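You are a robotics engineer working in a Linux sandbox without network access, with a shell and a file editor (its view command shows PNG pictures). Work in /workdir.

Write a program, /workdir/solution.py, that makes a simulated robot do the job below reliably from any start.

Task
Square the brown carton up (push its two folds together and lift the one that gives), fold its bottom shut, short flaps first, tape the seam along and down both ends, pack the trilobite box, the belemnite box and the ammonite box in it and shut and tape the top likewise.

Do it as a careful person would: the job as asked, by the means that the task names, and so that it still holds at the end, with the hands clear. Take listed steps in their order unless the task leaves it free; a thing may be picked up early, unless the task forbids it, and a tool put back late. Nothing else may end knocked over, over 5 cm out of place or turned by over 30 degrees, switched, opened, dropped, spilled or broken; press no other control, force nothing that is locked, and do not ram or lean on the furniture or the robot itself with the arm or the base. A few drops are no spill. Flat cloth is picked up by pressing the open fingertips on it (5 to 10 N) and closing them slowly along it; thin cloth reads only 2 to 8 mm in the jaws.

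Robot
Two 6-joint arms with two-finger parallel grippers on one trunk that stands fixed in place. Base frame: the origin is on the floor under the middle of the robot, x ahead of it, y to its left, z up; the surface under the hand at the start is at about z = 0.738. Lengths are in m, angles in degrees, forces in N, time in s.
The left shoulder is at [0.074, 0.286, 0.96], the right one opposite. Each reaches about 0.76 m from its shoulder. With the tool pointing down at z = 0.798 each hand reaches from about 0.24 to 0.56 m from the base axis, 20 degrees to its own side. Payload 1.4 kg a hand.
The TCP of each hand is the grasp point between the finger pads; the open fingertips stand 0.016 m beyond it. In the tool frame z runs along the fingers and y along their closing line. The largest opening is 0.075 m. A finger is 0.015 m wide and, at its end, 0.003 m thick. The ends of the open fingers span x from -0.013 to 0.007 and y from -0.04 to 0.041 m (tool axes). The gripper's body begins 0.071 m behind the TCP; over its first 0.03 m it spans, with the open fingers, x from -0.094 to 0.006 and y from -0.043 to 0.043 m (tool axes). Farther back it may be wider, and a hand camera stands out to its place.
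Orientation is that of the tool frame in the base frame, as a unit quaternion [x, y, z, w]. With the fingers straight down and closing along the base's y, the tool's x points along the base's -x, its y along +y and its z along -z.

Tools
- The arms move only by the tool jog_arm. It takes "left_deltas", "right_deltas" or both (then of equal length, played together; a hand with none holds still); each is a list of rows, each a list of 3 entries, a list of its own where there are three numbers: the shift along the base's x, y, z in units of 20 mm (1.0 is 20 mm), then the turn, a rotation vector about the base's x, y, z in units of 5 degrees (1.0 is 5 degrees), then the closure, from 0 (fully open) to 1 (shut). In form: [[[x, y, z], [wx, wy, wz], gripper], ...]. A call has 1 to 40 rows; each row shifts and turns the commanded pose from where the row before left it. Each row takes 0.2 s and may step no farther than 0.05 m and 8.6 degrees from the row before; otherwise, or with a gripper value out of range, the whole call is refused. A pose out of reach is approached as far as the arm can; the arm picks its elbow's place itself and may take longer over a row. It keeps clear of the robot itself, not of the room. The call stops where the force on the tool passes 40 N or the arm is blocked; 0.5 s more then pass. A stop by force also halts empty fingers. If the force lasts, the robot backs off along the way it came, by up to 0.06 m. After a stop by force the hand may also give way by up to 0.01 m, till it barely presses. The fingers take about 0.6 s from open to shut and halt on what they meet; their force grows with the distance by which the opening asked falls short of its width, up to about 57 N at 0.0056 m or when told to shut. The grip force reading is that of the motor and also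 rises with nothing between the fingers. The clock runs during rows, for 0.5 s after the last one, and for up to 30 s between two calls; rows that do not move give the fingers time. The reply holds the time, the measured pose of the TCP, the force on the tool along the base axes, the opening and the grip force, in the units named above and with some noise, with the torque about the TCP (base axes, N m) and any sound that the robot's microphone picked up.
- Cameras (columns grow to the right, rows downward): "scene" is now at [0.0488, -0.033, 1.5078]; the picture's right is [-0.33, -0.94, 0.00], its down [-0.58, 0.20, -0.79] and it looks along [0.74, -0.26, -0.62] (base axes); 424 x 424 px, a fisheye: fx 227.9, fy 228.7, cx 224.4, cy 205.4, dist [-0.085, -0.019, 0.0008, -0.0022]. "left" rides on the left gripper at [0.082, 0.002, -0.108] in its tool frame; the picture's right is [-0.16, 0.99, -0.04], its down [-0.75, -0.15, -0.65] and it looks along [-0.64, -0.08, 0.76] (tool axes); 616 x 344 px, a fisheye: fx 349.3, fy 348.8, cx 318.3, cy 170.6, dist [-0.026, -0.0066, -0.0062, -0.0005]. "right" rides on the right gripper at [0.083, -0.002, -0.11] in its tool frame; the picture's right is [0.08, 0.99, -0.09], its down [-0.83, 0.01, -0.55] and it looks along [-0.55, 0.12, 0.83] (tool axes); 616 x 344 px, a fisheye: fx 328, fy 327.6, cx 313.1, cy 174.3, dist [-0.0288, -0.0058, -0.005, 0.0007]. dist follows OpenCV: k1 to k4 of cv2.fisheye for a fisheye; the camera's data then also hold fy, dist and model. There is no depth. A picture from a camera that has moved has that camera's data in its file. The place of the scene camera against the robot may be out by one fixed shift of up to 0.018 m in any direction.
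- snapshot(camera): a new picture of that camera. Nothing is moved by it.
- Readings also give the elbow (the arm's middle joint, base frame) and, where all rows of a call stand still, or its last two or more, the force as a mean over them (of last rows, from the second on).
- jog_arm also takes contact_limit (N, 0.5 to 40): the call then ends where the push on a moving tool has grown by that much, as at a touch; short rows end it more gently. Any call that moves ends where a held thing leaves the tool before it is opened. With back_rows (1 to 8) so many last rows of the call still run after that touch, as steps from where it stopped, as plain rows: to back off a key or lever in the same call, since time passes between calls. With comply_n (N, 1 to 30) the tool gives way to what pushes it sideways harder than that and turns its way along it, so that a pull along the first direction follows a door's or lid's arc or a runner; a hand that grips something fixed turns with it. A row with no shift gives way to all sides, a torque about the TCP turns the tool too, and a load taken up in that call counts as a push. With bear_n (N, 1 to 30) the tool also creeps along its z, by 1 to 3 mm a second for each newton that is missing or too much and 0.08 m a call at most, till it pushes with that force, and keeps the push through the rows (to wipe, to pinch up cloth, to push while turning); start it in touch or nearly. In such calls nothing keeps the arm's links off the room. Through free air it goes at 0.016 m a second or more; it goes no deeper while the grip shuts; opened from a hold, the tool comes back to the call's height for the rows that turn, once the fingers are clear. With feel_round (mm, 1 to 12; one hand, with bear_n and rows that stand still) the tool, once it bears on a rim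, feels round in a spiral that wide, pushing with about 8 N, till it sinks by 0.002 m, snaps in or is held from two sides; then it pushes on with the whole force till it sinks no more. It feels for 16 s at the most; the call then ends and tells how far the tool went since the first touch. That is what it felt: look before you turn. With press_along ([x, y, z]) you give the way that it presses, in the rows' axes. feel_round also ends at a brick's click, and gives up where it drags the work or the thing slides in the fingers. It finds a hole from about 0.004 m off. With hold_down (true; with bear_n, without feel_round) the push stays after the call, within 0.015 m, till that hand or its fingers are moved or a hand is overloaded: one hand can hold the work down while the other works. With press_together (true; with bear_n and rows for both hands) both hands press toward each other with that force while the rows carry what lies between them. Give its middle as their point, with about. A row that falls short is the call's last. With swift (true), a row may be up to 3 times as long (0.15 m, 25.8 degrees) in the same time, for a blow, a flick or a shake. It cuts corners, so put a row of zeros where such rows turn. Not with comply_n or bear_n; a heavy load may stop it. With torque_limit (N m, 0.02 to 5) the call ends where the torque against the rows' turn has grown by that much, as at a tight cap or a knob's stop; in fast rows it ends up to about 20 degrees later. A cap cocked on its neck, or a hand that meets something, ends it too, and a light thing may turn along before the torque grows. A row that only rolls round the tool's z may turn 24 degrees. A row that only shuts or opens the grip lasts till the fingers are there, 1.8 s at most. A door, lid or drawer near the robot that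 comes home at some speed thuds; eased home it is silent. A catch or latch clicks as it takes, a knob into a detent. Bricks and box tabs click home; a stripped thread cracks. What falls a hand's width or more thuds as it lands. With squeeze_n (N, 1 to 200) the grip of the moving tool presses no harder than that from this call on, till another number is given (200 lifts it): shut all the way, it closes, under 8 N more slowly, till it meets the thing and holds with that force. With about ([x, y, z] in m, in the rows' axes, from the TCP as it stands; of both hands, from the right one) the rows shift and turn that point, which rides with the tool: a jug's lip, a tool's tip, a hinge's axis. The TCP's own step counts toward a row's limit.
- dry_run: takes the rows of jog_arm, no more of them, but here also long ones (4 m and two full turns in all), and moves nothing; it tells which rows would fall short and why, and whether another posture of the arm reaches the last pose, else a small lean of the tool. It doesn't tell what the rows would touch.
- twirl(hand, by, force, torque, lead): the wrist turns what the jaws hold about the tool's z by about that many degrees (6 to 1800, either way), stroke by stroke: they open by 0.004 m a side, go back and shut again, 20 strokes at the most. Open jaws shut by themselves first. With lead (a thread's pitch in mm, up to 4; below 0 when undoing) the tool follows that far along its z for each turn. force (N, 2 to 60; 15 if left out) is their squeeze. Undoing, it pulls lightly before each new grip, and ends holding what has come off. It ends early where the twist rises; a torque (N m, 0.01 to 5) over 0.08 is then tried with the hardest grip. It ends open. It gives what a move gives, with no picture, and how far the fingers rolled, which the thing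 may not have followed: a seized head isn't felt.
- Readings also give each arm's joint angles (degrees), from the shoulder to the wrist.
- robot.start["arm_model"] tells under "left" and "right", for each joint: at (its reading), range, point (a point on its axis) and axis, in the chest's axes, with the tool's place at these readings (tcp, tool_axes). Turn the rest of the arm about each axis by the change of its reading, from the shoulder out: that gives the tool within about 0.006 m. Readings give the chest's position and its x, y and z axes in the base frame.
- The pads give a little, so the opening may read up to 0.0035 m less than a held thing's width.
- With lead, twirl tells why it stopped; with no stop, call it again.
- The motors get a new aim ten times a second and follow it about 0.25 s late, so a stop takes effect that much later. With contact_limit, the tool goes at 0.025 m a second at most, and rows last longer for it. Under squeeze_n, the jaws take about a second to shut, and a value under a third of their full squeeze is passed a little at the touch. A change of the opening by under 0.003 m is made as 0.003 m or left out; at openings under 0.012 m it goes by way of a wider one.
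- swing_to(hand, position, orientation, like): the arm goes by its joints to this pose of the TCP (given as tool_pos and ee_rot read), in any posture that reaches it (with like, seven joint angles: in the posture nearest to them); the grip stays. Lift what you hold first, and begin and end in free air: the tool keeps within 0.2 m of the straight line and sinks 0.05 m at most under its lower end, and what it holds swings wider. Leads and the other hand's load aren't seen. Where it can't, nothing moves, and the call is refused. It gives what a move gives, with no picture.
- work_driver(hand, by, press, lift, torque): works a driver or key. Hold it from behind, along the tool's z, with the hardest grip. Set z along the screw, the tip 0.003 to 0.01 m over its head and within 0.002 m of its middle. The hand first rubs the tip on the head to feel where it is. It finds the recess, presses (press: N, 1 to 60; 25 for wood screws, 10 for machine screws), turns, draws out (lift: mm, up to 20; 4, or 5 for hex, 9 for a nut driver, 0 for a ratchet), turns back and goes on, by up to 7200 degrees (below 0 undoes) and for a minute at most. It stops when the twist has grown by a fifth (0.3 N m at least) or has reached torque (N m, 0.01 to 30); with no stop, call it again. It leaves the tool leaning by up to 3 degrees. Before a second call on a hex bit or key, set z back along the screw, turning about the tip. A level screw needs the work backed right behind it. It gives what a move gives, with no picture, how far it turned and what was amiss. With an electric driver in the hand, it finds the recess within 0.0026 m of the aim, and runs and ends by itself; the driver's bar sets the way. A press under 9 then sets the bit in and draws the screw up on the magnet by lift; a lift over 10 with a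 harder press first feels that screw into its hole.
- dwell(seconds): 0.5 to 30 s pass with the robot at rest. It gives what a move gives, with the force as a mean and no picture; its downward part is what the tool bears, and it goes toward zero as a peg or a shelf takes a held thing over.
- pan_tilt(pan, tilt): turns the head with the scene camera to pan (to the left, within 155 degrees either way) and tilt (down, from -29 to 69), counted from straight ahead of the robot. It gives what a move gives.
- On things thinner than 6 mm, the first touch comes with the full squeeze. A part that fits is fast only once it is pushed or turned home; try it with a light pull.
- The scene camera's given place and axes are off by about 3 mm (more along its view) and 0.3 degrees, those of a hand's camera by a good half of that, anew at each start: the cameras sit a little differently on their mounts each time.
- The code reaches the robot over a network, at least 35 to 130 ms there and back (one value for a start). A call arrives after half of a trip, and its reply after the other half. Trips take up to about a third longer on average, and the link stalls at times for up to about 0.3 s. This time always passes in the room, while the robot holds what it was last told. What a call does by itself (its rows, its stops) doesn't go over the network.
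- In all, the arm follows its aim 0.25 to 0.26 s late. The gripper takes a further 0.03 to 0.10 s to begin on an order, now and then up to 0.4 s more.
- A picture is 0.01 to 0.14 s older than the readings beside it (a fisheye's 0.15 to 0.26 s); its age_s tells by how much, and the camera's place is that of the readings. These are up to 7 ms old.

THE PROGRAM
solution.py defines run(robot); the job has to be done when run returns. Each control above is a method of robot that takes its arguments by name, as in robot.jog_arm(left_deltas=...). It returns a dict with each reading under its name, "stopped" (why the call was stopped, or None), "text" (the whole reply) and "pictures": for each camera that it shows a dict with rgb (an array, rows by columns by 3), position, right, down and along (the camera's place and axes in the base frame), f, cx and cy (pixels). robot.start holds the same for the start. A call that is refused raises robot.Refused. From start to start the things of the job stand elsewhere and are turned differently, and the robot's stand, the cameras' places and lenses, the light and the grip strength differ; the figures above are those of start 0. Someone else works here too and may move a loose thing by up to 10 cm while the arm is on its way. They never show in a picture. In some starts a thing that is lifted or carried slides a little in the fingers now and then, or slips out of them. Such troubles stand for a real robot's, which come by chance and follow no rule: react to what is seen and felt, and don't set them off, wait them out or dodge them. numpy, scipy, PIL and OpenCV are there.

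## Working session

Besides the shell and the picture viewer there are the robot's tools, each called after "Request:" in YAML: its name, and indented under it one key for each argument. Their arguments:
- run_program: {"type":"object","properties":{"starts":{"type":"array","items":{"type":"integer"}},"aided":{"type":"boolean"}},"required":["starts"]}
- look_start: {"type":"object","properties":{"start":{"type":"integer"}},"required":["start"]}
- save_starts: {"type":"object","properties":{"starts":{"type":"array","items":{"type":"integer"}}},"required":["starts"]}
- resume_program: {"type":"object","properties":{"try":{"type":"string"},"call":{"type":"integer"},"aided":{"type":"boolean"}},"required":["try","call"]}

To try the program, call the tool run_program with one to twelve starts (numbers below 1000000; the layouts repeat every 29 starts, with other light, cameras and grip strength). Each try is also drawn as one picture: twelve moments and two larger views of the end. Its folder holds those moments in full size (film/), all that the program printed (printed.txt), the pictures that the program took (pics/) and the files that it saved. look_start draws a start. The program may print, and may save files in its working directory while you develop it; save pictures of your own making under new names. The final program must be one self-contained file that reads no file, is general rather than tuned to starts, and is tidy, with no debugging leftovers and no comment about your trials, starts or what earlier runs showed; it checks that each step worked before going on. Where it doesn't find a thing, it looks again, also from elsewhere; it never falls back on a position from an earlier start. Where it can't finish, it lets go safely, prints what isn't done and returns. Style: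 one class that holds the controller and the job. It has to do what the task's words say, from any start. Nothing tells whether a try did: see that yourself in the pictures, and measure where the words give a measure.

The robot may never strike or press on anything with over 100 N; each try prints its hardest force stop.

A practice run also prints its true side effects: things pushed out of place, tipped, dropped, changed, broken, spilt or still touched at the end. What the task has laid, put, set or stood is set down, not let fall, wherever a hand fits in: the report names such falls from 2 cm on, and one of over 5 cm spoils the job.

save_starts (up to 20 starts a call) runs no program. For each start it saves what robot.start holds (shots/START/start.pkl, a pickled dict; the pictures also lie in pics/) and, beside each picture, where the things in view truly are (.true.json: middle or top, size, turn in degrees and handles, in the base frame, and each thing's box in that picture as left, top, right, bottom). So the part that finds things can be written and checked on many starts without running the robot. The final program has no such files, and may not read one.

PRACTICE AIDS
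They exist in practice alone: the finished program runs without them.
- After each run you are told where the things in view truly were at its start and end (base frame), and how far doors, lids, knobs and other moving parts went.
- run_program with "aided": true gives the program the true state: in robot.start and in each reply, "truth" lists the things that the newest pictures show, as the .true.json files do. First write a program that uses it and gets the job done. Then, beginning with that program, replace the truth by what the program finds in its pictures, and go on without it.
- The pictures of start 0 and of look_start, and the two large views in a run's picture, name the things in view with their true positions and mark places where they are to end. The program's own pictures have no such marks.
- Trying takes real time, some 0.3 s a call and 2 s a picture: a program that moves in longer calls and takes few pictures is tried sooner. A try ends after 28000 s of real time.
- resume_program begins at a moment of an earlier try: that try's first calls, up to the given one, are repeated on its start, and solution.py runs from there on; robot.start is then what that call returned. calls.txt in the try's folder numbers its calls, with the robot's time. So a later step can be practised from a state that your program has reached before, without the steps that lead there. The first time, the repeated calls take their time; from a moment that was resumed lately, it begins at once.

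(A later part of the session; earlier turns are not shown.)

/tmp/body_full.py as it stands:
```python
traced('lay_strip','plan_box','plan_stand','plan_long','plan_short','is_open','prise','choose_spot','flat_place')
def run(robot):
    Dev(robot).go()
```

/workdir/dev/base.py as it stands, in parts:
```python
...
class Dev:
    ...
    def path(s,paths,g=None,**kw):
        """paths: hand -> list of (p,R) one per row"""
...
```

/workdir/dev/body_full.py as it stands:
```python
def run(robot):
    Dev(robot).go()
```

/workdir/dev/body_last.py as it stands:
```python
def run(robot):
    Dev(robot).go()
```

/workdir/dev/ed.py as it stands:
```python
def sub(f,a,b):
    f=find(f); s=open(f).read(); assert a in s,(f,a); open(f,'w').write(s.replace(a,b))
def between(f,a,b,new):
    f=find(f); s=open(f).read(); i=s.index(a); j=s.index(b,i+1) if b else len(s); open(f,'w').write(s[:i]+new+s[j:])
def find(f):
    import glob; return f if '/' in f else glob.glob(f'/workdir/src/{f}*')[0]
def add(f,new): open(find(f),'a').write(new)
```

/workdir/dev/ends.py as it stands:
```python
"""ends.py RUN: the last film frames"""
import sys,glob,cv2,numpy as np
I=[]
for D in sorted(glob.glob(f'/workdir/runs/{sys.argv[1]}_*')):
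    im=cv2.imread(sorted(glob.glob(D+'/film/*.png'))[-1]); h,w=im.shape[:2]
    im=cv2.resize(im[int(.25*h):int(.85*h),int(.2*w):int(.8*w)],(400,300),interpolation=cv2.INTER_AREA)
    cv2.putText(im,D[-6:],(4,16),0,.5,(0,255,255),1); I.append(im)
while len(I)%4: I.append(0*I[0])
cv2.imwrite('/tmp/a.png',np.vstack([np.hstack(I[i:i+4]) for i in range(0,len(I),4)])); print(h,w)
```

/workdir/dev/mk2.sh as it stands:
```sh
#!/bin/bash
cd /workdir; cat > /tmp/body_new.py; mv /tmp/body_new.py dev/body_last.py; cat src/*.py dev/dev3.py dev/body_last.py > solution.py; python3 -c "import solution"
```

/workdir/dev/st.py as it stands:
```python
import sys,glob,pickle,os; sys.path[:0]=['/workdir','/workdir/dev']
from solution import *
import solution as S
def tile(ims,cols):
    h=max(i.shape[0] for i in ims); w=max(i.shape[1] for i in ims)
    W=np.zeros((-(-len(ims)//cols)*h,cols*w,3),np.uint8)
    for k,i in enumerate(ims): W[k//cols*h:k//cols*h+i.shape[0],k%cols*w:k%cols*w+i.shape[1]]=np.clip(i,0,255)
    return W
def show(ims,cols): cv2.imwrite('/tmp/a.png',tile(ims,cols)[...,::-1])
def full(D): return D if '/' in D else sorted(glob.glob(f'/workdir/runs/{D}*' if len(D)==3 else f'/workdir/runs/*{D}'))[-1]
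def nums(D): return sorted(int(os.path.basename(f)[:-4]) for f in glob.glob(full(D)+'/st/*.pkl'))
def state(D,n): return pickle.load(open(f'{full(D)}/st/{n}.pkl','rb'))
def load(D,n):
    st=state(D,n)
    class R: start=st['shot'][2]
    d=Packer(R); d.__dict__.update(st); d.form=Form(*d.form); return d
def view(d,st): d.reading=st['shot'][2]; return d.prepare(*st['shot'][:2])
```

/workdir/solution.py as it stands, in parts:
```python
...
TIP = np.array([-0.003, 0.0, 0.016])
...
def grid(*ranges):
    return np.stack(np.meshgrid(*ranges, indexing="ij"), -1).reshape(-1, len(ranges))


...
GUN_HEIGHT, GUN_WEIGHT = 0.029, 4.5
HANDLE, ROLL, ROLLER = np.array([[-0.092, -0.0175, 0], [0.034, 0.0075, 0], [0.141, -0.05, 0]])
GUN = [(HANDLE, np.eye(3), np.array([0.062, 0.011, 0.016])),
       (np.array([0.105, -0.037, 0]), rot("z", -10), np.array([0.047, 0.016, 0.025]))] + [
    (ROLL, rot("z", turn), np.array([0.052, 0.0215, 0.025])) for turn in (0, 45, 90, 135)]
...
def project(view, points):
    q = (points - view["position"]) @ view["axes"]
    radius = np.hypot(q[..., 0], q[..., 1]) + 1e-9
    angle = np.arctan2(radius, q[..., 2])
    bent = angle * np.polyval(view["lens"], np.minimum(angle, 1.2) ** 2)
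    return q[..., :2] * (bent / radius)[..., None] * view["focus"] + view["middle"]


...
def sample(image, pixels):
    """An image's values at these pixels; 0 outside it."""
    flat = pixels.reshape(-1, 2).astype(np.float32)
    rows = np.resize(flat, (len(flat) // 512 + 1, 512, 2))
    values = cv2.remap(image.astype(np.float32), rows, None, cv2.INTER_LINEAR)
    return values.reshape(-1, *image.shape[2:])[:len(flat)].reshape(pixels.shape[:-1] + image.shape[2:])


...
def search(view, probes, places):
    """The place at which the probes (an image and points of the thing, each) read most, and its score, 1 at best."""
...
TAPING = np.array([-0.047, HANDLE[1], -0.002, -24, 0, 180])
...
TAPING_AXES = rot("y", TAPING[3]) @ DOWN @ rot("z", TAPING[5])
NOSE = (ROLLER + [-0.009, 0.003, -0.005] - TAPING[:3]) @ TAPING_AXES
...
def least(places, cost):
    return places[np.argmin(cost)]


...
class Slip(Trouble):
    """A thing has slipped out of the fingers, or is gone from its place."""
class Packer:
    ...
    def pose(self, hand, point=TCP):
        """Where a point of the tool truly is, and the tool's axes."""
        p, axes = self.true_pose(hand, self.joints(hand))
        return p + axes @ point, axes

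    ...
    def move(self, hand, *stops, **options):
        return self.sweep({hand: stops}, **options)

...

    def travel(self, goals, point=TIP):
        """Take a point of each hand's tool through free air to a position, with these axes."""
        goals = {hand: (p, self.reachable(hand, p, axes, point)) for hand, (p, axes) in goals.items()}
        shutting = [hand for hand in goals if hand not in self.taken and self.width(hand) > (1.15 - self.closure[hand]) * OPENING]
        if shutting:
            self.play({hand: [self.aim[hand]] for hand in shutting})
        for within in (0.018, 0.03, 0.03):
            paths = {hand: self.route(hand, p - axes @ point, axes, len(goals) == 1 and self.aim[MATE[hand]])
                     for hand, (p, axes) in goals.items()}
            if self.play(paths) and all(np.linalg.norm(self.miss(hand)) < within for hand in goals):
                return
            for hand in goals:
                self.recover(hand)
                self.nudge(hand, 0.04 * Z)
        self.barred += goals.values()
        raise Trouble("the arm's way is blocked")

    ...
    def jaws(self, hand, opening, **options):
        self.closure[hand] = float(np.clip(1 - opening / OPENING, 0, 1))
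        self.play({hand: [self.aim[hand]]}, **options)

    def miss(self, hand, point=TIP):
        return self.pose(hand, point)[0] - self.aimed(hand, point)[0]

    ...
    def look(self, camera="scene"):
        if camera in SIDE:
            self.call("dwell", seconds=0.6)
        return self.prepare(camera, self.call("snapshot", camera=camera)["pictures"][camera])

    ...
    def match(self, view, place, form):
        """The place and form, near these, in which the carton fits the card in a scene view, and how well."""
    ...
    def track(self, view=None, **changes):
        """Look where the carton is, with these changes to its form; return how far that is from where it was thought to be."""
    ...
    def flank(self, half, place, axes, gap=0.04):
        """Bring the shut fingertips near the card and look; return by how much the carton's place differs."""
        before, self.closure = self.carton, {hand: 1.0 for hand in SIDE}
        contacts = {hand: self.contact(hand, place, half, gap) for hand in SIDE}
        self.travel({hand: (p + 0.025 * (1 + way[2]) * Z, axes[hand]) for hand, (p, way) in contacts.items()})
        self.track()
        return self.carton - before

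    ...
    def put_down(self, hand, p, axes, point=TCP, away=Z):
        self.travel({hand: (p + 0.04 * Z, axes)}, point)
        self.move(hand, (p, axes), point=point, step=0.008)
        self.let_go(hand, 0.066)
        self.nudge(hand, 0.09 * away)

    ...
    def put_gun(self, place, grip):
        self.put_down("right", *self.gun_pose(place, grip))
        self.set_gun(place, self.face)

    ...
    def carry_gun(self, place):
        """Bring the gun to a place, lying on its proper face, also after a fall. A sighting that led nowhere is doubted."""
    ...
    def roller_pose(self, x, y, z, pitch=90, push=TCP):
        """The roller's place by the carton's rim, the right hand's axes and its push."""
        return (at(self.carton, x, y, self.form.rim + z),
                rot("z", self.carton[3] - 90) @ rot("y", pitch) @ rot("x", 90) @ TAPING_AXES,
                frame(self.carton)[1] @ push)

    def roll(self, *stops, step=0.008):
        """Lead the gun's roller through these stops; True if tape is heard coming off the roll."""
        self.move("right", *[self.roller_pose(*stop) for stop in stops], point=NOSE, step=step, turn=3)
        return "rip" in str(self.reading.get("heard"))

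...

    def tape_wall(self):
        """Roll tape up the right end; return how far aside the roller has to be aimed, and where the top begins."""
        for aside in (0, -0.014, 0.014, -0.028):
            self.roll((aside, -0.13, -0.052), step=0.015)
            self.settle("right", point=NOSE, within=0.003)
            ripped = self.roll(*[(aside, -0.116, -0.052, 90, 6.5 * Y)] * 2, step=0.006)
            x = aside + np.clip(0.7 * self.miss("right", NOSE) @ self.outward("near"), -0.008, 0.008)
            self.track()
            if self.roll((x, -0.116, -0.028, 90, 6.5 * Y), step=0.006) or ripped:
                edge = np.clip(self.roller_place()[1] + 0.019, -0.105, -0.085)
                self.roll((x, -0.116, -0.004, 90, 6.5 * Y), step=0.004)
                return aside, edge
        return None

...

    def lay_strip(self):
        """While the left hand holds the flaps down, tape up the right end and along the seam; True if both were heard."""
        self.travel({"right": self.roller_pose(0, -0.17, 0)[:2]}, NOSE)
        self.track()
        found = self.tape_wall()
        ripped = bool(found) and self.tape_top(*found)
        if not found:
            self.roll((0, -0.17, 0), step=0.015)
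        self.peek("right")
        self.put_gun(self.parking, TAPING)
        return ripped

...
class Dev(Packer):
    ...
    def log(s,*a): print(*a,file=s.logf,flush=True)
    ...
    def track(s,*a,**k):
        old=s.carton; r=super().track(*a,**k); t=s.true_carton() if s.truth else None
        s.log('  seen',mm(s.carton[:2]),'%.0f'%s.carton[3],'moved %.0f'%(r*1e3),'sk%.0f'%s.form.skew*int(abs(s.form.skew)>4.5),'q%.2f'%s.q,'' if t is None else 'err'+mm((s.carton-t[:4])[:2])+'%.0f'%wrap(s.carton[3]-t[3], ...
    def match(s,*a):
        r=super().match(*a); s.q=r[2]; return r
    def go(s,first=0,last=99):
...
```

View /tmp/a.png

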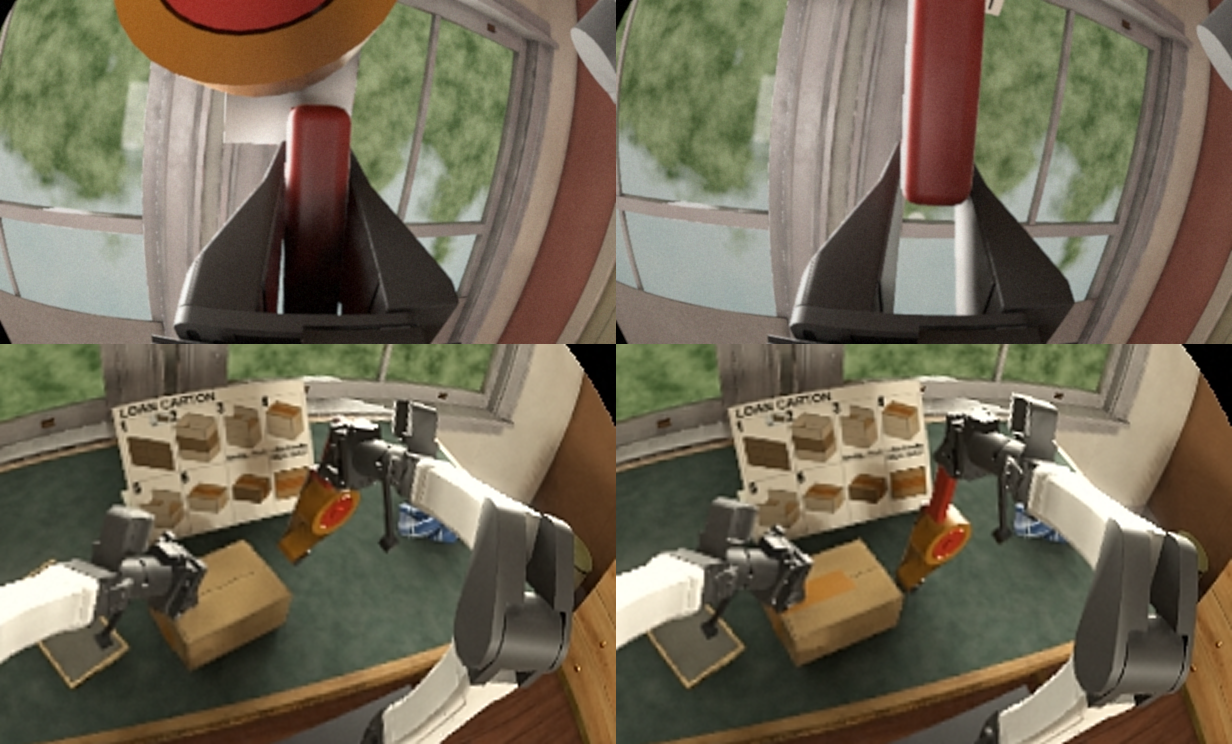

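```bash
cd /workdir && python3 - <<'E'
import sys; sys.path.insert(0,'dev')
from ed import *
sub('m','''    def travel(self, goals, point=TIP):
        """Take a point of each hand's tool through free air to a position, with these axes."""''','''    def travel(self, goals, point=TIP, spare=0.0):
        """Take a point of each hand's tool through free air to a position, with these axes; it may end so much farther off."""''')
sub('m','''np.linalg.norm(self.miss(hand)) < within for hand in goals):
                return
            for hand in goals:''','''np.linalg.norm(self.miss(hand)) < within + spare for hand in goals):
                return
            for hand in goals:''')
sub('p','''        self.travel({hand: (p + 0.04 * Z, axes)}, point)
        self.move(hand, (p, axes), point=point, step=0.008)
''','''        """Set down what a hand holds. A gun that droops touches early; in a lighter grip it then turns level."""
        self.travel({hand: (p + 0.04 * Z, axes)}, point, spare=0.08 * (self.taken[hand][0] == "gun"))
        if self.miss(hand)[2] > 0.018:
            self.jaws(hand, 0, squeeze_n=15)
        self.move(hand, (p, axes), point=point, step=0.008)
''')
sub('p','''    def lay_strip(self):
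        """While the left hand holds the flaps down, tape up the right end and along the seam; True if both were heard."""
        self.travel({"right": self.roller_pose(0, -0.17, 0)[:2]}, NOSE)
''','''    def spot_slide(self, view):
        """How far the gun has slid through the fingers: its red handle then shows where its roll should be."""
        along, slides, (p, axes) = np.linspace(-0.036, 0.03, 23), np.arange(0.02, 0.11, 0.005), self.pose("right")
        red = sample(view["red"], project(view, p + grid(along, [0], [0.018]) @ TAPING_AXES @ axes.T))
        handles = np.abs(TAPING[0] + along - slides[:, None] - HANDLE[0]) < GUN[0][2][0]
        return least(slides, np.abs(handles - red).sum(1)) if red[-4:].min() > 0.5 else 0.0

    def check_hold(self):
        """Put the gun back if it has slid along its handle."""
        slide = self.spot_slide(self.look("right"))
        if slide:
            self.cargo["right"][:, :3] += slide * TAPING_AXES[0]
            self.load["right"] = GUN_WEIGHT, self.load["right"][1] + slide * TAPING_AXES[0]
            self.put_gun(self.parking, TAPING - [slide, 0, 0, 0, 0, 0])
            raise Slip("the gun slides in the fingers")

    def lay_strip(self):
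        """While the left hand holds the flaps down, tape up the right end and along the seam; True if both were heard."""
        beside = {"right": self.roller_pose(0, -0.17, 0)[:2]}
        self.travel(beside, NOSE, spare=0.05)
        self.check_hold()
        if np.linalg.norm(self.miss("right")) > 0.018:
            self.travel(beside, NOSE)
''')
E
dev/mk2.sh < dev/body_full.py; grep -n "def peek" -A8 solution.py | head -30; cat > /tmp/c12.py <<'E'
from st import *
import re
np.set_printoptions(suppress=True,precision=1,linewidth=200)
out=[]
for D in sorted(glob.glob('/workdir/runs/1[1-4]*')):
    if not os.path.exists(D+'/log.txt'): continue
    for f in sorted(glob.glob(D+'/v*_right.png')):
        n=int(os.path.basename(f)[1:].split('_')[0])
        if n<150 or not os.path.exists(f'{D}/st/{n}.pkl'): continue
        st=state(D,n)
        if 'right' not in st['taken'] or st['taken']['right'][0]!='gun': continue
        d=load(D,n); v=view(d,st)
        along=np.linspace(-0.036, 0.036, 25); p,axes=d.pose('right')
        red=sample(v["red"], project(v, p + grid(along, [0], [0.018]) @ TAPING_AXES @ axes.T))
        out.append((os.path.basename(D),n,d.spot_slide(v),red))
pickle.dump(out,open('/tmp/slides.pkl','wb'))
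print(len(out)); R=np.array([o[3] for o in out]); print(R.mean(0))
for o in out:
    if o[2] or o[3][19:22].min()>0.3: print(o[0],o[1],round(o[2],3),''.join(str(min(9,int(x*10))) for x in o[3]))
E
time dev/py /tmp/c12.py
```

```text
2324:    def peek(self, camera="scene"):
2325-        pass
2326-
2327-    def note(self, *what):
2328-        pass
2329-
2330-    # ------------------------------------------------------------------ the job
2331-
2332-    def steps(self):
--
2389:    def peek(s,camera='scene'): s.call('snapshot',camera=camera)
2390-    def note(s,*a): s.log('  note',*[('%.3g'%v if isinstance(v,float) else r3(v) if isinstance(v,np.ndarray) else v) for v in a])
2391-    def track(s,*a,**k):
2392-        old=s.carton; r=super().track(*a,**k); t=s.true_carton() if s.truth else None
2393-        s.log('  seen',mm(s.carton[:2]),'%.0f'%s.carton[3],'moved %.0f'%(r*1e3),'sk%.0f'%s.form.skew*int(abs(s.form.skew)>4.5),'q%.2f'%s.q,'' if t is None else 'err'+mm((s.carton-t[:4])[:2])+'%.0f'%wrap(s.carton[3]-t[3],180)); return r
2394-    def match(s,*a):
2395-        r=super().match(*a); s.q=r[2]; return r
2396-    def go(s,first=0,last=99):
2397-        def logged(i,name,f):
438
[0.8 0.9 1.  1.  1.  1.  1.  1.  1.  1.  1.  1.  1.  1.  1.  1.  1.  1.  1.  1.  1.  0.7 0.2 0.1 0. ]
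111_start2917 222 0.0 9099999999999999999999000
111_start2918 164 0.0 9799999998999999999999000
111_start2918 522 0.0 9999999999999999999999000
111_start2920 164 0.0 9989999999999999999999000
111_start2920 524 0.0 9999999999999999999993000
111_start2922 169 0.02 1999999999999999999999941
111_start2922 249 0.0 9999999999999999999999000
111_start2922 541 0.0 9999999999999999999999000
111_start2923 208 0.0 9899989896999999999999000
111_start2923 266 0.02 2999999999999999999999700
111_start2923 499 0.02 9999993168998999999999900
111_start2923 568 0.1 0300334000499999999999960
111_start2924 159 0.0 6999999999999999999999007
111_start2924 439 0.0 3899999999999999999999000
111_start2924 502 0.0 9999999999999999999999005
111_start2925 160 0.0 9999999999999999999999000
111_start2925 221 0.02 8999999999999999999999800
111_start2925 426 0.02 9999999999999999999999900
111_start2925 485 0.02 9999999999999999999999900
111_start2926 159 0.0 0999999999999999999999000
111_start2926 218 0.0 9999999999999999999999200
111_start2926 439 0.02 7999999999999999999999901
111_start2926 497 0.02 9799999999999999999999900
111_start2927 160 0.0 9999999999999999999999000
111_start2927 456 0.0 9999999999999999999999300
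111_start2927 515 0.02 9999999999999999999999800
113_start500008 164 0.0 9299999999999999999999000
113_start500008 440 0.0 5699999998999999999999000
113_start500008 500 0.0 9999999999999999999999000
114_start500008 473 0.0 8999999899999999999999000
114_start500008 538 0.0 9988127945699999999999000
122_start500018 169 0.02 2869999999999999999999900
122_start500018 233 0.0 3899999999999999999999000
122_start500018 484 0.0 2989999999999999999999000
122_start500018 542 0.0 9999999999999999999999000
123_start500024 160 0.0 0799999999999999999997000
123_start500024 478 0.0 9999999999999999999995000
123_start500025 164 0.0 7999999999999999999999100
123_start500025 223 0.0 5899999999999999999996010
123_start500025 424 0.0 7999999999999999999999011
123_start500025 482 0.0 1799999999999999999997000
123_start500026 200 0.0 9999999999999999999998000
123_start500026 525 0.0 9999999999999999999994004
123_start500028 169 0.02 9499999999999999999999900
123_start500028 228 0.02 9999999999999999999999800
123_start500028 465 0.02 9999999999999999999999900
123_start500028 525 0.075 0299999999999999999999600
123_start500029 169 0.02 9999999999999999999999600
123_start500029 228 0.02 9999999999999999999999900
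123_start500029 448 0.02 6999999999999999999999900
123_start500029 506 0.0 9999999999999999999999400
123_start500030 216 0.0 9999999996679999999999000
123_start500030 274 0.0 9999999942477799999999000
123_start500030 497 0.0 9999999645465578999999200
123_start500030 557 0.0 4999999999999999999999000
123_start500031 159 0.0 9999998999999999999999103
123_start500031 216 0.0 0479999999999999999999000
123_start500031 506 0.0 9799999999999999999999000
123_start500031 563 0.0 8999999999999999999999000
123_start500032 406 0.0 3099999999999999999999000
123_start500032 462 0.0 9999999999999999999999000
123_start500033 179 0.02 5899999999999999999999990
123_start500033 244 0.02 9999999999999999999999900
123_start500033 495 0.0 1299999999999999999999000
123_start500034 273 0.02 9999999999999999999999600
123_start500034 309 0.0 9999999899999999999999000
123_start500034 368 0.0 9999999869999999999999000
123_start500034 589 0.0 9999999766989999999999000
123_start500034 648 0.0 9899999999999999999999000
123_start500035 161 0.02 5799999867899999999999700
123_start500035 220 0.02 9699999996557878999999500
123_start500035 424 0.02 9699999997899899999999900
123_start500035 484 0.0 1999999899999999999999000
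127_start500036 451 0.0 8599999899358999999999000
127_start500037 167 0.0 9999999999999999999999000
127_start500037 227 0.0 1999999999999999999999000
127_start500037 435 0.0 9999999999999999999999000
127_start500037 494 0.0 9999999999999999999999000
127_start500038 165 0.02 9999999999999999999999800
127_start500038 225 0.02 9999999999999999999999900
127_start500038 466 0.02 9999999999999999999999900
127_start500038 524 0.02 9999999999999999999999900
127_start500040 537 0.0 9999999999999999999999000
127_start500041 168 0.02 8999999999999999999999900
127_start500041 231 0.02 9999999999999999999999990
127_start500041 459 0.02 9999999989999999999999990
127_start500041 515 0.0 9999999999999999999999000
127_start500042 164 0.0 9999999996999999999999000
127_start500042 199 0.0 9799999997868899999994000
127_start500042 260 0.0 0999999997889999999994000
127_start500042 513 0.02 9999999999999999999999900
127_start500042 570 0.02 9949799999999999999999900
127_start500043 210 0.0 9999999999999999999999000
127_start500043 270 0.02 9999999999999999999999700
127_start500043 480 0.0 9999999999999999999999000
127_start500043 540 0.02 9999999999999999999999910
127_start500044 170 0.0 9899999999999999999993000
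127_start500044 244 0.0 9999999999999999999999000
127_start500045 163 0.0 9999999999999999999993000
127_start500045 221 0.02 9999999999999999999999900
127_start500045 497 0.0 9999999999999999999993000
127_start500046 171 0.0 9999999999999999999999200
127_start500046 232 0.0 9999999999799999999999000
127_start500046 472 0.0 9999999988899999999999000
127_start500046 530 0.0 9999999999889899999999000
127_start500047 173 0.0 7999999999999999999999000
127_start500047 238 0.0 9999999999999999999999000
127_start500047 475 0.0 9999999999999999999999000
127_start500047 535 0.0 9999999999999999999999300
130_start500048 161 0.02 8999999998889999999999900
130_start500048 220 0.02 1999999995689999999999900
130_start500048 266 0.0 9999489999999999999997000
130_start500048 301 0.02 9999999499999999999999900
130_start500049 160 0.02 9999999999999999999999900
130_start500049 229 0.0 9999999999999999999999000
130_start500049 490 0.02 9999999999999999999999900
130_start500049 555 0.0 9999999999999999999999100
130_start500050 161 0.0 9999999999999999999999000
130_start500050 233 0.0 3999999999999999999999100
130_start500050 483 0.0 9999999999999999999999000
130_start500050 543 0.02 9999999999999999999999950
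130_start500051 232 0.0 8899999999999999999999000
130_start500051 561 0.0 9999999999999999999994000
130_start500052 160 0.0 9999999999999999999999300
130_start500052 221 0.02 9999999999999999999999932
130_start500052 415 0.02 9999999999999999999999700
130_start500054 167 0.0 2299999999999999999999000
130_start500054 231 0.02 9999999999999999999999900
130_start500054 436 0.0 1999999999999999999999000
130_start500055 173 0.0 8799999925479999999999000
130_start500055 588 0.0 9999999999999999999999000
130_start500056 164 0.0 9099998999999999999999000
130_start500056 472 0.0 7499999999999999999999000
130_start500056 532 0.075 3579998999999999999999900
130_start500057 478 0.0 1999999999789999999999000
130_start500058 162 0.02 9999999999999999999999900
130_start500058 222 0.02 9999999999999999999999990
130_start500058 463 0.02 6999999999999999999999900
130_start500058 521 0.02 9999999999999999999999900
130_start500059 261 0.02 9999999999999999999999970
130_start500059 327 0.02 0999999998999999999999900
130_start500059 593 0.02 9999999984578999999999900
130_start500059 660 0.02 9999999999999999999999900
132_start500052 524 0.0 9999999999999999999999300
133_start500060 221 0.0 9999999999999999999999000
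133_start500060 529 0.0 9999999999999999999999000
133_start500061 170 0.02 9999999999999999999999920
133_start500061 230 0.0 9999999999999999999995003
133_start500061 653 0.0 6799999999999999999998102
133_start500062 167 0.02 9999999999999999999999965
133_start500062 231 0.02 9999999999999999999999996
133_start500062 471 0.02 9999999999999999999999965
133_start500062 530 0.02 9999999999999999999999946
133_start500064 160 0.0 9999999999999999999998000
133_start500064 439 0.0 5999999999999999999999000
133_start500064 500 0.0 9999999999999999999999000
133_start500065 542 0.0 9999999979899899999999000
133_start500066 161 0.0 8999999999999999999996000
133_start500066 224 0.0 8629999999999999999999000
133_start500066 460 0.0 3399999999999999999996000
133_start500067 163 0.02 9999999975589999999999900
133_start500067 299 0.0 9999999999999999999999000
133_start500067 359 0.0 9999999958999999999999100
133_start500067 609 0.0 9999999999999999999999000
133_start500067 668 0.0 9999999999999999999999000
133_start500069 169 0.0 9999999999999999999998000
133_start500069 245 0.0 9999999999999999999999000
133_start500069 512 0.0 8999999999999999999999000
133_start500070 183 0.0 9083719999999999999993000
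133_start500070 296 0.0 9780159997999999999999000
133_start500071 163 0.0 9999999999999999999996000
133_start500071 224 0.0 9999999998999999999996000
133_start500071 464 0.0 9999999999999999999999000
133_start500071 530 0.0 9999999999999999999999300
138_start500072 183 0.02 9999999999999999999999900
138_start500072 245 0.02 9999999999999999999999900
138_start500072 467 0.075 3399999999999999999999920
138_start500072 527 0.02 5799999999999999999999980
138_start500073 160 0.0 9999999999999999999999000
138_start500074 165 0.0 9399999999999999999999000
138_start500074 487 0.0 8999999999999999999999000
138_start500074 546 0.0 6499999999999999999995000
138_start500075 168 0.0 8999999999999999999998000
138_start500075 228 0.0 9799999999999999999999000
138_start500075 487 0.0 9999999999999999999999000
138_start500075 549 0.0 1966999999999999999999000
138_start500076 180 0.02 9999999999999999999999990
138_start500076 264 0.02 9999999999999999999999999
138_start500076 547 0.02 9999999999999999999999980
138_start500076 607 0.02 9999999999999999999999990
138_start500077 164 0.02 9999999999999999999999500
138_start500077 224 0.0 9999999998999999999999000
138_start500077 485 0.0 9999999999999999999999000
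138_start500077 543 0.0 9999999999999999999997000
138_start500078 160 0.02 8999999999999999999999900
138_start500078 223 0.02 9999999996898999999999900
138_start500078 471 0.0 7499999999999999999999000
138_start500078 535 0.0 9999999999999999999999000
138_start500079 172 0.0 9999999999999999999996000
138_start500079 236 0.0 9999999999999999999999000
138_start500080 171 0.0 9999999999999999999999200
138_start500080 495 0.0 9999999999999999999999311
138_start500080 572 0.0 9999999999999999999993212
138_start500081 167 0.0 9999999999999999999999100
138_start500081 228 0.0 9999999999999999999999000
138_start500081 437 0.0 9999999999999999999999000
138_start500081 506 0.0 9999999999999999999999000
138_start500082 176 0.0 9999999999999999999998100
138_start500082 244 0.0 9999999999999999999999004
138_start500082 446 0.02 9999999999999999999999999
138_start500082 510 0.0 9999999999999999999996005
138_start500083 162 0.02 6999999999999999999999600
138_start500083 223 0.0 9999999999999999999999000
138_start500083 432 0.0 9999999999999999999995000
138_start500083 493 0.0 9999999999999999999996000
140_start500079 738 0.0 9999999999999999999999000
140_start500079 797 0.0 9999999999999999999999000
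143_start500084 158 0.0 8999999999999999999999000
143_start500084 217 0.0 9999999999999999999999000
143_start500084 444 0.0 7999999999999999999999000
143_start500084 504 0.0 9999999999999999999999300
143_start500085 463 0.0 9479999999999999999999000
143_start500086 168 0.0 9999999999999999999999000
143_start500086 228 0.0 9999999999999999999999000
143_start500086 495 0.0 5999999999999999999999000
143_start500086 556 0.0 9889999999999999999999000
143_start500087 184 0.02 9999999999999999999999990
143_start500087 242 0.0 9999999999999999999999000
143_start500087 481 0.0 9999999999999999999999003
143_start500087 540 0.0 9999999999999999999999000
143_start500088 181 0.0 9899999999999999999999000
143_start500088 251 0.0 9995999999999999999997200
143_start500088 536 0.02 8899989999999999999999860
143_start500088 597 0.02 1956399999999999999999994
143_start500089 491 0.0 1996999999868999999999000
143_start500090 164 0.0 9999999999999999999999000
143_start500090 465 0.0 9999999999999999999998000
143_start500090 524 0.0 9999999999999999999999000
143_start500091 174 0.02 8799999999999999999999911
143_start500091 246 0.0 9999999999999999999999111
143_start500091 480 0.02 9999999999999999999999631
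143_start500091 544 0.0 9999999999999999999999311
143_start500092 165 0.02 9999999999999999999999800
143_start500092 225 0.0 9999999999999999999999000
143_start500092 445 0.0 5999999999999999999999000
143_start500092 514 0.0 9999999999999999999999000
143_start500093 162 0.0 9999999999999999999999000
143_start500093 223 0.0 9999999999999999999999000
143_start500093 445 0.0 9999999999999999999999000
143_start500093 506 0.0 9999999999999999999999300
143_start500094 165 0.0 9999999999999999999999100
143_start500094 227 0.0 9999999999999999999999210
143_start500094 265 0.0 9999999999999999999999334
143_start500094 302 0.0 9999999999999999999996420
143_start500094 554 0.0 9999999999999999999995004
143_start500094 648 0.0 9999999999999999999999102
143_start500095 440 0.0 4999999999999999999999000
143_start500095 501 0.0 9999999999999999999999000
144_start500096 164 0.0 9999999999999999999999000
144_start500096 225 0.0 9999999999999999999999000
144_start500096 479 0.0 9397999998999999999999000
144_start500097 158 0.0 9999999999999999999999000
144_start500097 219 0.0 9999999999999999999997000
144_start500097 471 0.0 9999999999999999999999000
144_start500097 530 0.0 6999989999999999999997000
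144_start500099 166 0.0 9999999989999999999999000
144_start500099 225 0.0 9999999999999999999999000
144_start500099 474 0.0 9999799999999999999999000
144_start500099 532 0.0 8999999989999999999999000
144_start500100 162 0.0 9994999999999999999999100
144_start500100 221 0.0 0399999999999999999999000
144_start500100 458 0.02 9999999999999999999999500
144_start500100 523 0.0 9959999999999999999999200
144_start500101 162 0.0 9999999999999999999999000
144_start500101 222 0.02 2999999999999999999999500
144_start500101 446 0.02 9999999999999999999999900
144_start500101 507 0.02 8999999999999999999999900
144_start500102 161 0.0 9999999999999999999999000
144_start500102 221 0.0 9999999999999999999999200
144_start500102 467 0.02 9999999999999999999999910
144_start500102 528 0.0 9999999999999999999999000
144_start500104 159 0.02 9999999999999999999999990
144_start500104 267 0.02 9999999999999999999999900
144_start500104 302 0.02 9999999999999999999999900
144_start500104 591 0.02 9999999999999999999999600
144_start500104 651 0.0 9999999999999999999999300
144_start500105 176 0.02 9999999999999999999999900
144_start500105 246 0.02 9999999999999999999999900
144_start500105 515 0.0 6999999999999999999999000
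144_start500105 580 0.0 9999999999999999999999000
144_start500106 168 0.0 6999999988999999999999000
144_start500106 525 0.0 9999999979999999999999000
144_start500107 160 0.02 6999999999999999999999600
144_start500107 220 0.02 2999999999999999999999800
144_start500107 555 0.02 3999999999999999999999990
144_start500107 618 0.0 9999999999999999999999100
145_start500103 165 0.0 5999999999999999999999000
145_start500103 478 0.0 3099999999899999999999000
145_start500108 166 0.02 9999999999999999999999921
145_start500108 230 0.02 9999999999999999999999910
145_start500108 504 0.0 9999999999999999999999100
145_start500108 562 0.02 9999999999999999999999995
145_start500109 498 0.0 9999999999999999999996000
145_start500110 164 0.02 9999999999999999999999620
145_start500110 224 0.0 9699999999999999999999000
145_start500110 427 0.0 4999999999999999999999100
145_start500110 492 0.02 8899999999999999999999911
145_start500111 162 0.0 9999999999999999999993000
145_start500111 239 0.0 9999999999999999999996000
145_start500111 503 0.0 9999999999999999999999000
145_start500112 174 0.0 9799999999999999999999000
145_start500112 234 0.0 0999999999999999999998000
145_start500112 449 0.0 9999999999999999999999000
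145_start500112 517 0.02 4992999999999999999999983
145_start500113 227 0.0 9999999998899999999993000
145_start500114 526 0.0 1069999999999999999993000
145_start500115 161 0.0 5899999999999999999999000
145_start500115 579 0.0 9899999999799999999999000
145_start500115 644 0.1 0000000000099999999999999
145_start500116 174 0.0 9999999999999999999995000
145_start500116 232 0.0 9999999999999999999999000
145_start500116 505 0.02 9999999999999999999999900
145_start500116 566 0.0 9999999999999999999999000
145_start500117 200 0.0 9999999999999999999999000
145_start500117 264 0.0 9999999999999999999998000
145_start500117 532 0.02 9999999999999999999999900
145_start500117 594 0.0 9999999999999999999997000
145_start500118 159 0.0 9999999999999999999998115
145_start500118 219 0.0 9999999999999999999999000
145_start500118 463 0.0 9999999999999999999999200
145_start500118 523 0.0 9999999999999999999999300
real	0m50.095s
user	0m34.390s
sys	0m3.985s
```

```bash
cd /workdir && cat > /tmp/c12.py <<'E'
from st import *
np.set_printoptions(suppress=True,precision=1,linewidth=200)
out=[]
for b,n,_,_ in pickle.load(open('/tmp/slides.pkl','rb')):
    D='/workdir/runs/'+b; st=state(D,n); d=load(D,n); v=view(d,st)
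    along=np.arange(0.021, 0.0751, 0.003); p,axes=d.pose('right')
    px=project(v, p + grid(along, [0], [0.018]) @ TAPING_AXES @ axes.T)
    out.append((b,n,px,sample(v["red"],px)))
pickle.dump(out,open('/tmp/slides2.pkl','wb'))
R=np.array([o[3] for o in out]); P=np.array([o[2][:,1] for o in out])
print((along*1000).round()); print(R.mean(0)); print(P.min(0).round(),P.max(0).round(),sep='\n')
share=np.array([r[(p>1)&(along>0.029)].mean() for r,p in zip(R,P)])
for k in np.argsort(-share)[:8]: print(out[k][0],out[k][1],share[k].round(2),''.join(str(min(9,int(x*10))) if p>1 else '.' for x,p in zip(R[k],P[k])))
E
time dev/py /tmp/c12.py
```

```text
[21. 24. 27. 30. 33. 36. 39. 42. 45. 48. 51. 54. 57. 60. 63. 66. 69. 72. 75.]
[1.  1.  0.7 0.2 0.1 0.  0.1 0.1 0.  0.  0.  0.  0.1 0.2 0.3 0.3 0.3 0.1 0.1]
[ 65.  55.  46.  36.  27.  17.   8.  -1. -10. -19. -28. -37. -45. -53. -61. -69. -77. -84. -91.]
[166. 157. 148. 139. 130. 122. 113. 104.  96.  87.  79.  70.  62.  54.  45.  38.  30.  22.  15.]
145_start500115 644 1.0 999999999999999....
145_start500108 562 0.82 9999951099999999...
133_start500062 530 0.82 9999465898988799...
133_start500062 167 0.79 9999655986789789...
145_start500108 166 0.79 999921199999999....
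145_start500108 230 0.76 999910099999999....
145_start500108 504 0.75 999100999989999....
133_start500062 231 0.68 99999654666533699..
real	0m36.094s
user	0m33.232s
sys	0m2.455s
```

```bash
cd /workdir && python3 - <<'E'
import sys; sys.path.insert(0,'dev')
from ed import *
between('p','    def spot_slide(self, view):','        self.track()\n        found = self.tape_wall()','''    def lay_strip(self):
        """While the left hand holds the flaps down, tape up the right end and along the seam; True if both were heard."""
        self.travel({"right": self.roller_pose(0, -0.17, 0)[:2]}, NOSE, spare=0.015)
''')
sub('p','''    def tape_wall(self):
''','''    def check_hold(self):
        """A roller that meets the table beside the carton shows that the gun has slid through the fingers: put it back."""
        early = self.miss("right", NOSE)[2]
        if early > 0.03:
            slide = min(early + 0.025, 0.1)
            self.roll((0, -0.17, slide - 0.04), step=0.015)
            self.cargo["right"][:, :3] += slide * TAPING_AXES[0]
            self.load["right"] = GUN_WEIGHT, self.load["right"][1] + slide * TAPING_AXES[0]
            self.put_gun(self.parking, TAPING - [slide, 0, 0, 0, 0, 0])
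            raise Slip("the gun slides in the fingers")

    def tape_wall(self):
''')
sub('p','''            self.roll((aside, -0.13, -0.052), step=0.015)
''','''            self.roll((aside, -0.13, -0.052), step=0.015)
            self.check_hold()
''')
E
dev/mk2.sh <<'E'
def run(robot):
    d=Dev(robot,'145_start500115',625)
    with suppress(Slip):
        d.tape_wall()
    d.carry_gun(d.parking)
    d.go(14,16)
E
python3 - <<'E'
import glob,re,numpy as np
v=[];w=[]
for f in glob.glob('/workdir/runs/1[1-4]*/log.txt'):
    L=[l for l in open(f) if re.match(r'\d+ t',l)]
    for a,b in zip(L,L[1:]):
        if 'tape_wall' in b and 'tape_wall' not in a:
            v.append((int(re.search(r'e\[(-?\d+),(-?\d+),(-?\d+)',b).group(3)),f[14:32],b.split()[0]))
        if 'travel<put_down' in b:
            w.append((int(re.search(r'e\[(-?\d+),(-?\d+),(-?\d+)',b).group(3)),f[14:32],b.split()[0]))
print(len(v),sorted(v)[-6:]); print(len(w),sorted(w)[-12:])
E
sed -n '/^class Dev/,/def log/p' solution.py | cut -c1-220
```

```text
438 [(1, '145_start500116/lo', '159'), (2, '130_start500052/lo', '401'), (2, '130_start500059/lo', '643'), (2, '133_start500062/lo', '456'), (3, '143_start500092/lo', '209'), (78, '145_start500115/lo', '626')]
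1005 [(8, '133_start500067/lo', '265'), (9, '111_start2920/log.', '466'), (9, '133_start500069/lo', '594'), (9, '138_start500080/lo', '593'), (9, '145_start500109/lo', '585'), (14, '127_start500039/lo', '312'), (23, '145_start500115/lo', '645'), (30, '145_start500115/lo', '648'), (31, '145_start500115/lo', '651'), (31, '145_start500115/lo', '662'), (31, '145_start500115/lo', '665'), (33, '145_start500115/lo', '659')]
class Dev(Packer):
    SKIP=('robot','reading','logf','recf','steps')
    def __init__(s,robot,run=None,n=None):
        s.n=0; s.truth={}; s.extra=''
        super().__init__(robot)
        if run: s.__dict__.update(pickle.load(open(glob.glob(f'/workdir/runs/{run}*/st/{n}.pkl')[0],'rb')))
        s.form=Form(*s.form); s.obstacles['stand']=BODY; s.logf=open('log.txt','w'); import os; os.makedirs('st',exist_ok=True)
        for t in robot.start.get('truth') or []: s.truth[t['name']]=dict(t,n=s.n)
    def log(s,*a): print(*a,file=s.logf,flush=True)
```

```bash
cd /workdir && sed -i 's/if early > 0.03:/if early > 0.015:/' src/p_tape.py && dev/mk2.sh <<'E'
def run(robot):
    d=Dev(robot,'145_start500115',625)
    with suppress(Slip):
        d.tape_wall()
    d.carry_gun(d.parking)
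    d.go(14,16)
E
```

```text
(no output)
```

Request:
resume_program:
  try: "145_start500115"
  call: 625

```text
start 500115: the program ran to its end; ended at 1308 s after 93 calls; force stops 0; side effects: none; picture: runs/146_start500115/film.png
truly, at the start (base frame, m): brown carton middle [0.409, -0.191, 0.743], turned -77.0 degrees; trilobite box middle [0.61, 0.071, 0.767], turned -76.0 degrees; brown carton inside top [0.37, -0.2, 0.814], turned -77.0 degrees; belemnite box middle [0.465, 0.027, 0.767], turned -174.0 degrees; ammonite box middle [0.545, 0.059, 0.767], turned 107.0 degrees; brown carton left bottom flap middle [0.327, -0.179, 0.749], turned to 0.0 degrees (shut 90.0, open 0.0); brown carton front bottom flap middle [0.33, -0.21, 0.743], turned to 0.0 degrees (shut 90.0, open 0.0); brown carton left wall middle [0.402, -0.162, 0.749], turned to 2.0 degrees (shut 90.0, open 0.0); loan board middle [0.545, 0.059, 0.747], turned -69.0 degrees; brown carton back bottom flap middle [0.362, -0.346, 0.752], turned to 0.0 degrees (shut 90.0, open 0.0); brown carton left top flap middle [0.477, -0.144, 0.749], turned to 0.0 degrees (shut 90.0, open 0.0); brown carton back wall middle [0.441, -0.327, 0.752], turned to 178.0 degrees (shut 90.0, open 0.0); brown carton front top flap middle [0.488, -0.172, 0.743], turned to 0.0 degrees (shut 90.0, open 0.0); brown carton back top flap middle [0.52, -0.309, 0.752], turned to 0.0 degrees (shut 90.0, open 0.0)
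truly, at the end (base frame, m): brown carton middle [0.528, -0.209, 0.788], turned -85.0 degrees; trilobite box middle [0.471, -0.155, 0.767], turned 7.0 degrees; brown carton inside top [0.457, -0.215, 0.749], turned -85.0 degrees; belemnite box middle [0.481, -0.28, 0.767], turned 4.0 degrees; ammonite box middle [0.485, -0.218, 0.763], turned -175.0 degrees; brown carton right top flap middle [0.461, -0.284, 0.83], turned to 90.0 degrees (shut 90.0, open 0.0); brown carton right wall middle [0.466, -0.319, 0.788], turned to 87.4 degrees (shut 90.0, open 0.0); brown carton back top flap middle [0.421, -0.224, 0.834], turned to 90.3 degrees (shut 90.0, open 0.0); brown carton back wall middle [0.386, -0.227, 0.788], turned to 92.6 degrees (shut 90.0, open 0.0); red tape gun middle [0.432, -0.598, 0.77], turned -9.0 degrees; brown carton front top flap middle [0.493, -0.212, 0.834], turned to 90.3 degrees (shut 90.0, open 0.0); brown carton back bottom flap middle [0.421, -0.224, 0.743], turned to 90.0 degrees (shut 90.0, open 0.0); brown carton left top flap middle [0.453, -0.152, 0.83], turned to 90.0 degrees (shut 90.0, open 0.0); brown carton front bottom flap middle [0.493, -0.212, 0.743], turned to 90.0 degrees (shut 90.0, open 0.0); brown carton left bottom flap middle [0.453, -0.152, 0.746], turned to 89.7 degrees (shut 90.0, open 0.0); brown carton left wall middle [0.448, -0.116, 0.788], turned to 87.4 degrees (shut 90.0, open 0.0)
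truly, parts that move: brown carton left bottom flap turns from 90 (shut) to 0 (open) degrees: 0 at the start, 0 to 111 on the way, 89.7 at the end; brown carton front bottom flap turns from 90 (shut) to 0 (open) degrees: 0 at the start, -0.3 to 90.4 on the way, 90 at the end; brown carton left wall turns from 90 (shut) to 0 (open) degrees: 2 at the start, 2 to 135 on the way, 87.4 at the end; brown carton back bottom flap turns from 90 (shut) to 0 (open) degrees: 0 at the start, -10.5 to 90.4 on the way, 90 at the end; brown carton left top flap turns from 90 (shut) to 0 (open) degrees: 0 at the start, -0.2 to 108.7 on the way, 90 at the end; brown carton back wall turns from 90 (shut) to 0 (open) degrees: 178 at the start, 45 to 178 on the way, 92.6 at the end; brown carton front top flap turns from 90 (shut) to 0 (open) degrees: 0 at the start, -3.4 to 90.4 on the way, 90.3 at the end; brown carton back top flap turns from 90 (shut) to 0 (open) degrees: 0 at the start, -9.2 to 90.4 on the way, 90.3 at the end
```

```bash
cd /workdir; dev/lr 146_start500115 0 34 | cut -c1-150; cat runs/146_start500115/printed.txt; python3 dev/ends.py 145
```

```text
400 640
```

View /tmp/a.png

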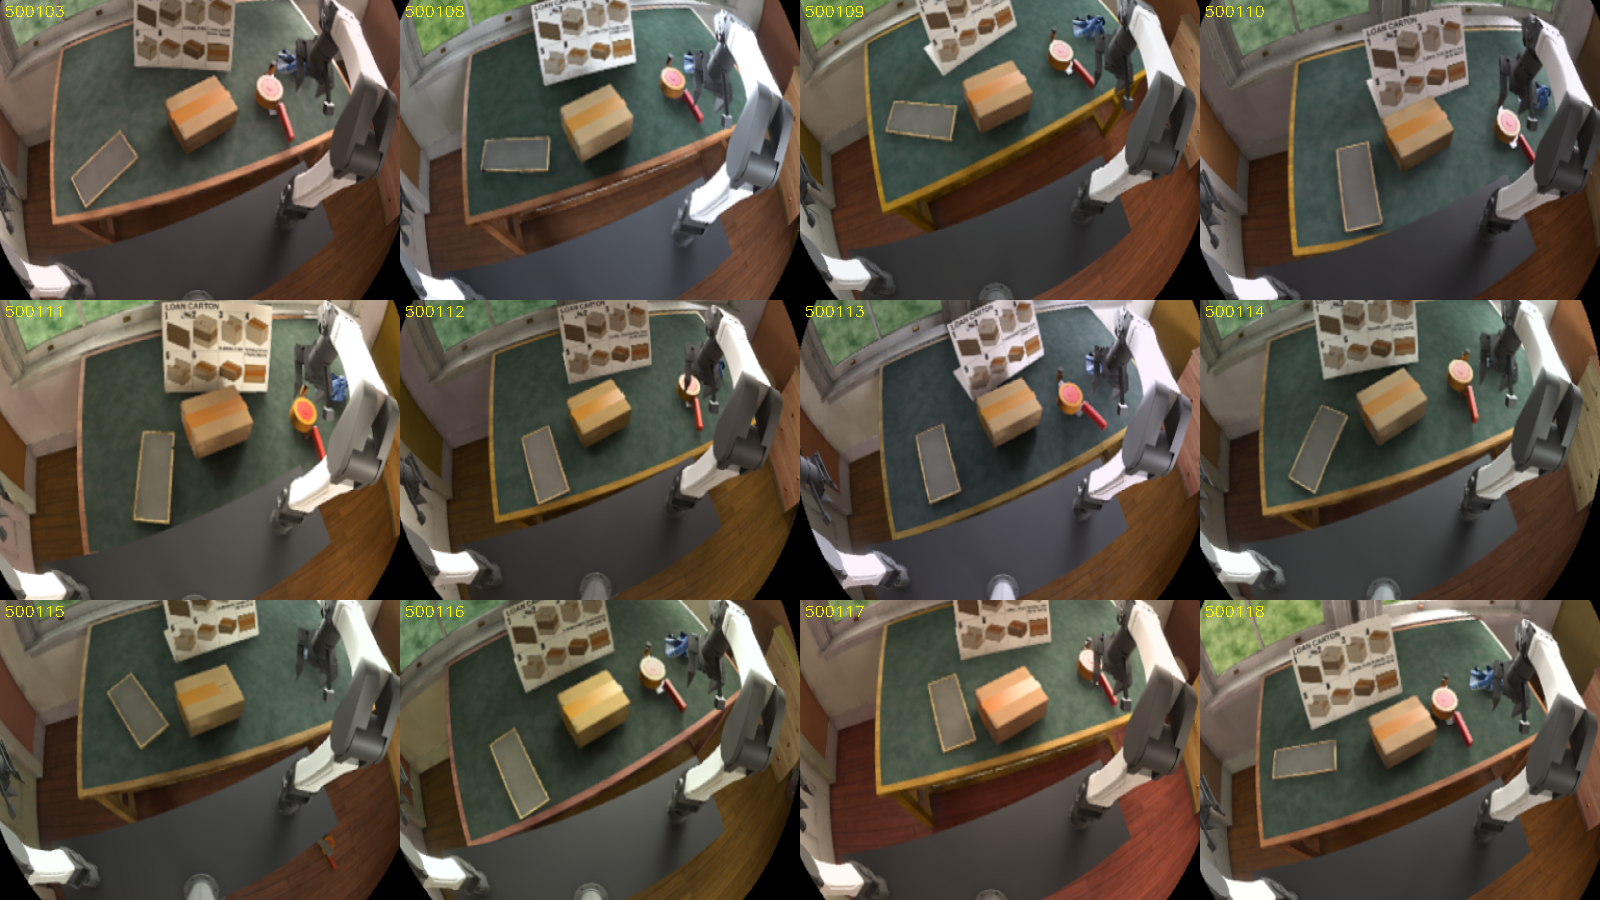

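```bash
cd /workdir; dev/lr 146_start500115 625 660 | cut -c1-140; tail -4 runs/146_start500115/log.txt | cut -c1-150; grep -c . runs/146_start500115/printed.txt; grep -n "^  note \[" runs/146_start500115/log.txt | cut -c1-260; cat dev/final.sh
```

```text
626 t1160 roll<tape_wall r [546,-369,861] e[73,-21,78] w22 
627 t1163 roll<check_hold r [490,-391,903] e[12,-4,8] w22 
629 t1174 travel<put_down r [305,-690,826] e[19,-4,34] w22 
630 t1175 jaws<put_down r [303,-690,821] e[17,-4,29] w22 
631 t1177 put_down<put_gun r [296,-691,793] e[14,-5,26] w22 
632 t1178 let_go<put_down r [286,-691,753] e[0,-5,1] w22 
633 t1179 jaws<let_go r [282,-686,750] e[-4,-1,-2] w66 
634 t1180 put_down<put_gun r [284,-691,843] e[-2,-5,1] w66 
! plan_carry ([-62,-18,-5,-12,0,0] [424,-643,741,10] 1) 
635 t1186 travel<check_gun r [342,-654,849] e[0,4,-1] w66 
 note hub [0.429,-0.644,0.741,9.825] 0.97974694
638 t1189 travel<take_gun r [377,-669,819] e[1,2,0] w66 
639 t1190 take_gun<move_gun r [369,-670,767] e[-1,3,3] w66 
642 t1193 jaws<pick_up r [374,-673,765] e[4,-1,0] w22 NEAR {'r:gun': -18}
643 t1195 grip_gun<take_gun r [378,-668,785] e[1,3,-5] w22 
644 t1196 travel<put_down r [372,-669,783] e[0,1,-6] w22 
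645 t1197 put_down<put_gun r [366,-671,770] e[0,0,5] w22 
646 t1198 let_go<put_down r [371,-670,750] e[-1,1,0] w22 
 SWING 648 right None
648 t1201 jaws<let_go r [372,-669,751] e[0,1,1] w66 right hand out of reach,:row 1 (row 1: the arm can't take that pose from this posture
649 t1202 put_down<put_gun r [376,-674,842] e[5,-4,1] w66 
650 t1203 travel<check_gun r [341,-657,847] e[-1,1,-2] w66 
 note hub [0.424,-0.642,0.741,10.612] 0.9743151
== 14 taping the top from the other end call 652
653 t1211 travel<check_gun r [409,-643,846] e[-2,1,-6] w66 
 note hub [0.422,-0.642,0.741,11.331] 0.97974694
656 t1213 travel<take_gun r [380,-668,819] e[-3,0,-3] w66 
657 t1215 take_gun<tape_end r [376,-667,767] e[-3,2,-1] w66 
660 t1217 jaws<pick_up r [382,-670,768] e[3,-2,1] w22 NEAR {'r:gun': -36}
715 t1304 withdraw<work r [349,-584,847] e[-1,0,-3] w66 q[-45,29,94,44,84,-37] 
716 t1305 jaws<withdraw r [349,-584,847] e[-1,0,-3] w66 q[-45,29,94,44,84,-37] 
717 t1306 withdraw<work r [346,-591,914] e[3,-8,5] w66 q[-46,24,86,55,84,-38] 
718 t1308 travel<rest r [281,-453,993] e[-1,2,3] w66 q[-36,-9,106,64,90,-4] 
0
68:  note [0.687,0.697,0.672,0.684,0.686,0.692,0.692,0.685,0.7,0.629,0.761,0.751,0.735,0.739,0.751,0.735,0.722,0.745,0.722,0.712,0.716,0.725,0.732,0.717,0.732,0.727,0.737,0.734,0.746,0.741,0.718,0.705]
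#!/bin/bash
# the self-contained program, without the dev hooks
cd /workdir; cat src/*.py | python3 -c "
import sys,re
s=sys.stdin.read()
s=re.sub(r'    def (peek|note)\(.*\n        pass\n\n','',s)
s=re.sub(r' +self\.(peek|note)\(.*\n','',s)
open('solution.py','w').write(s)"; python3 -c "import solution"; grep -c "peek\|note(" solution.py; wc -l solution.py
```

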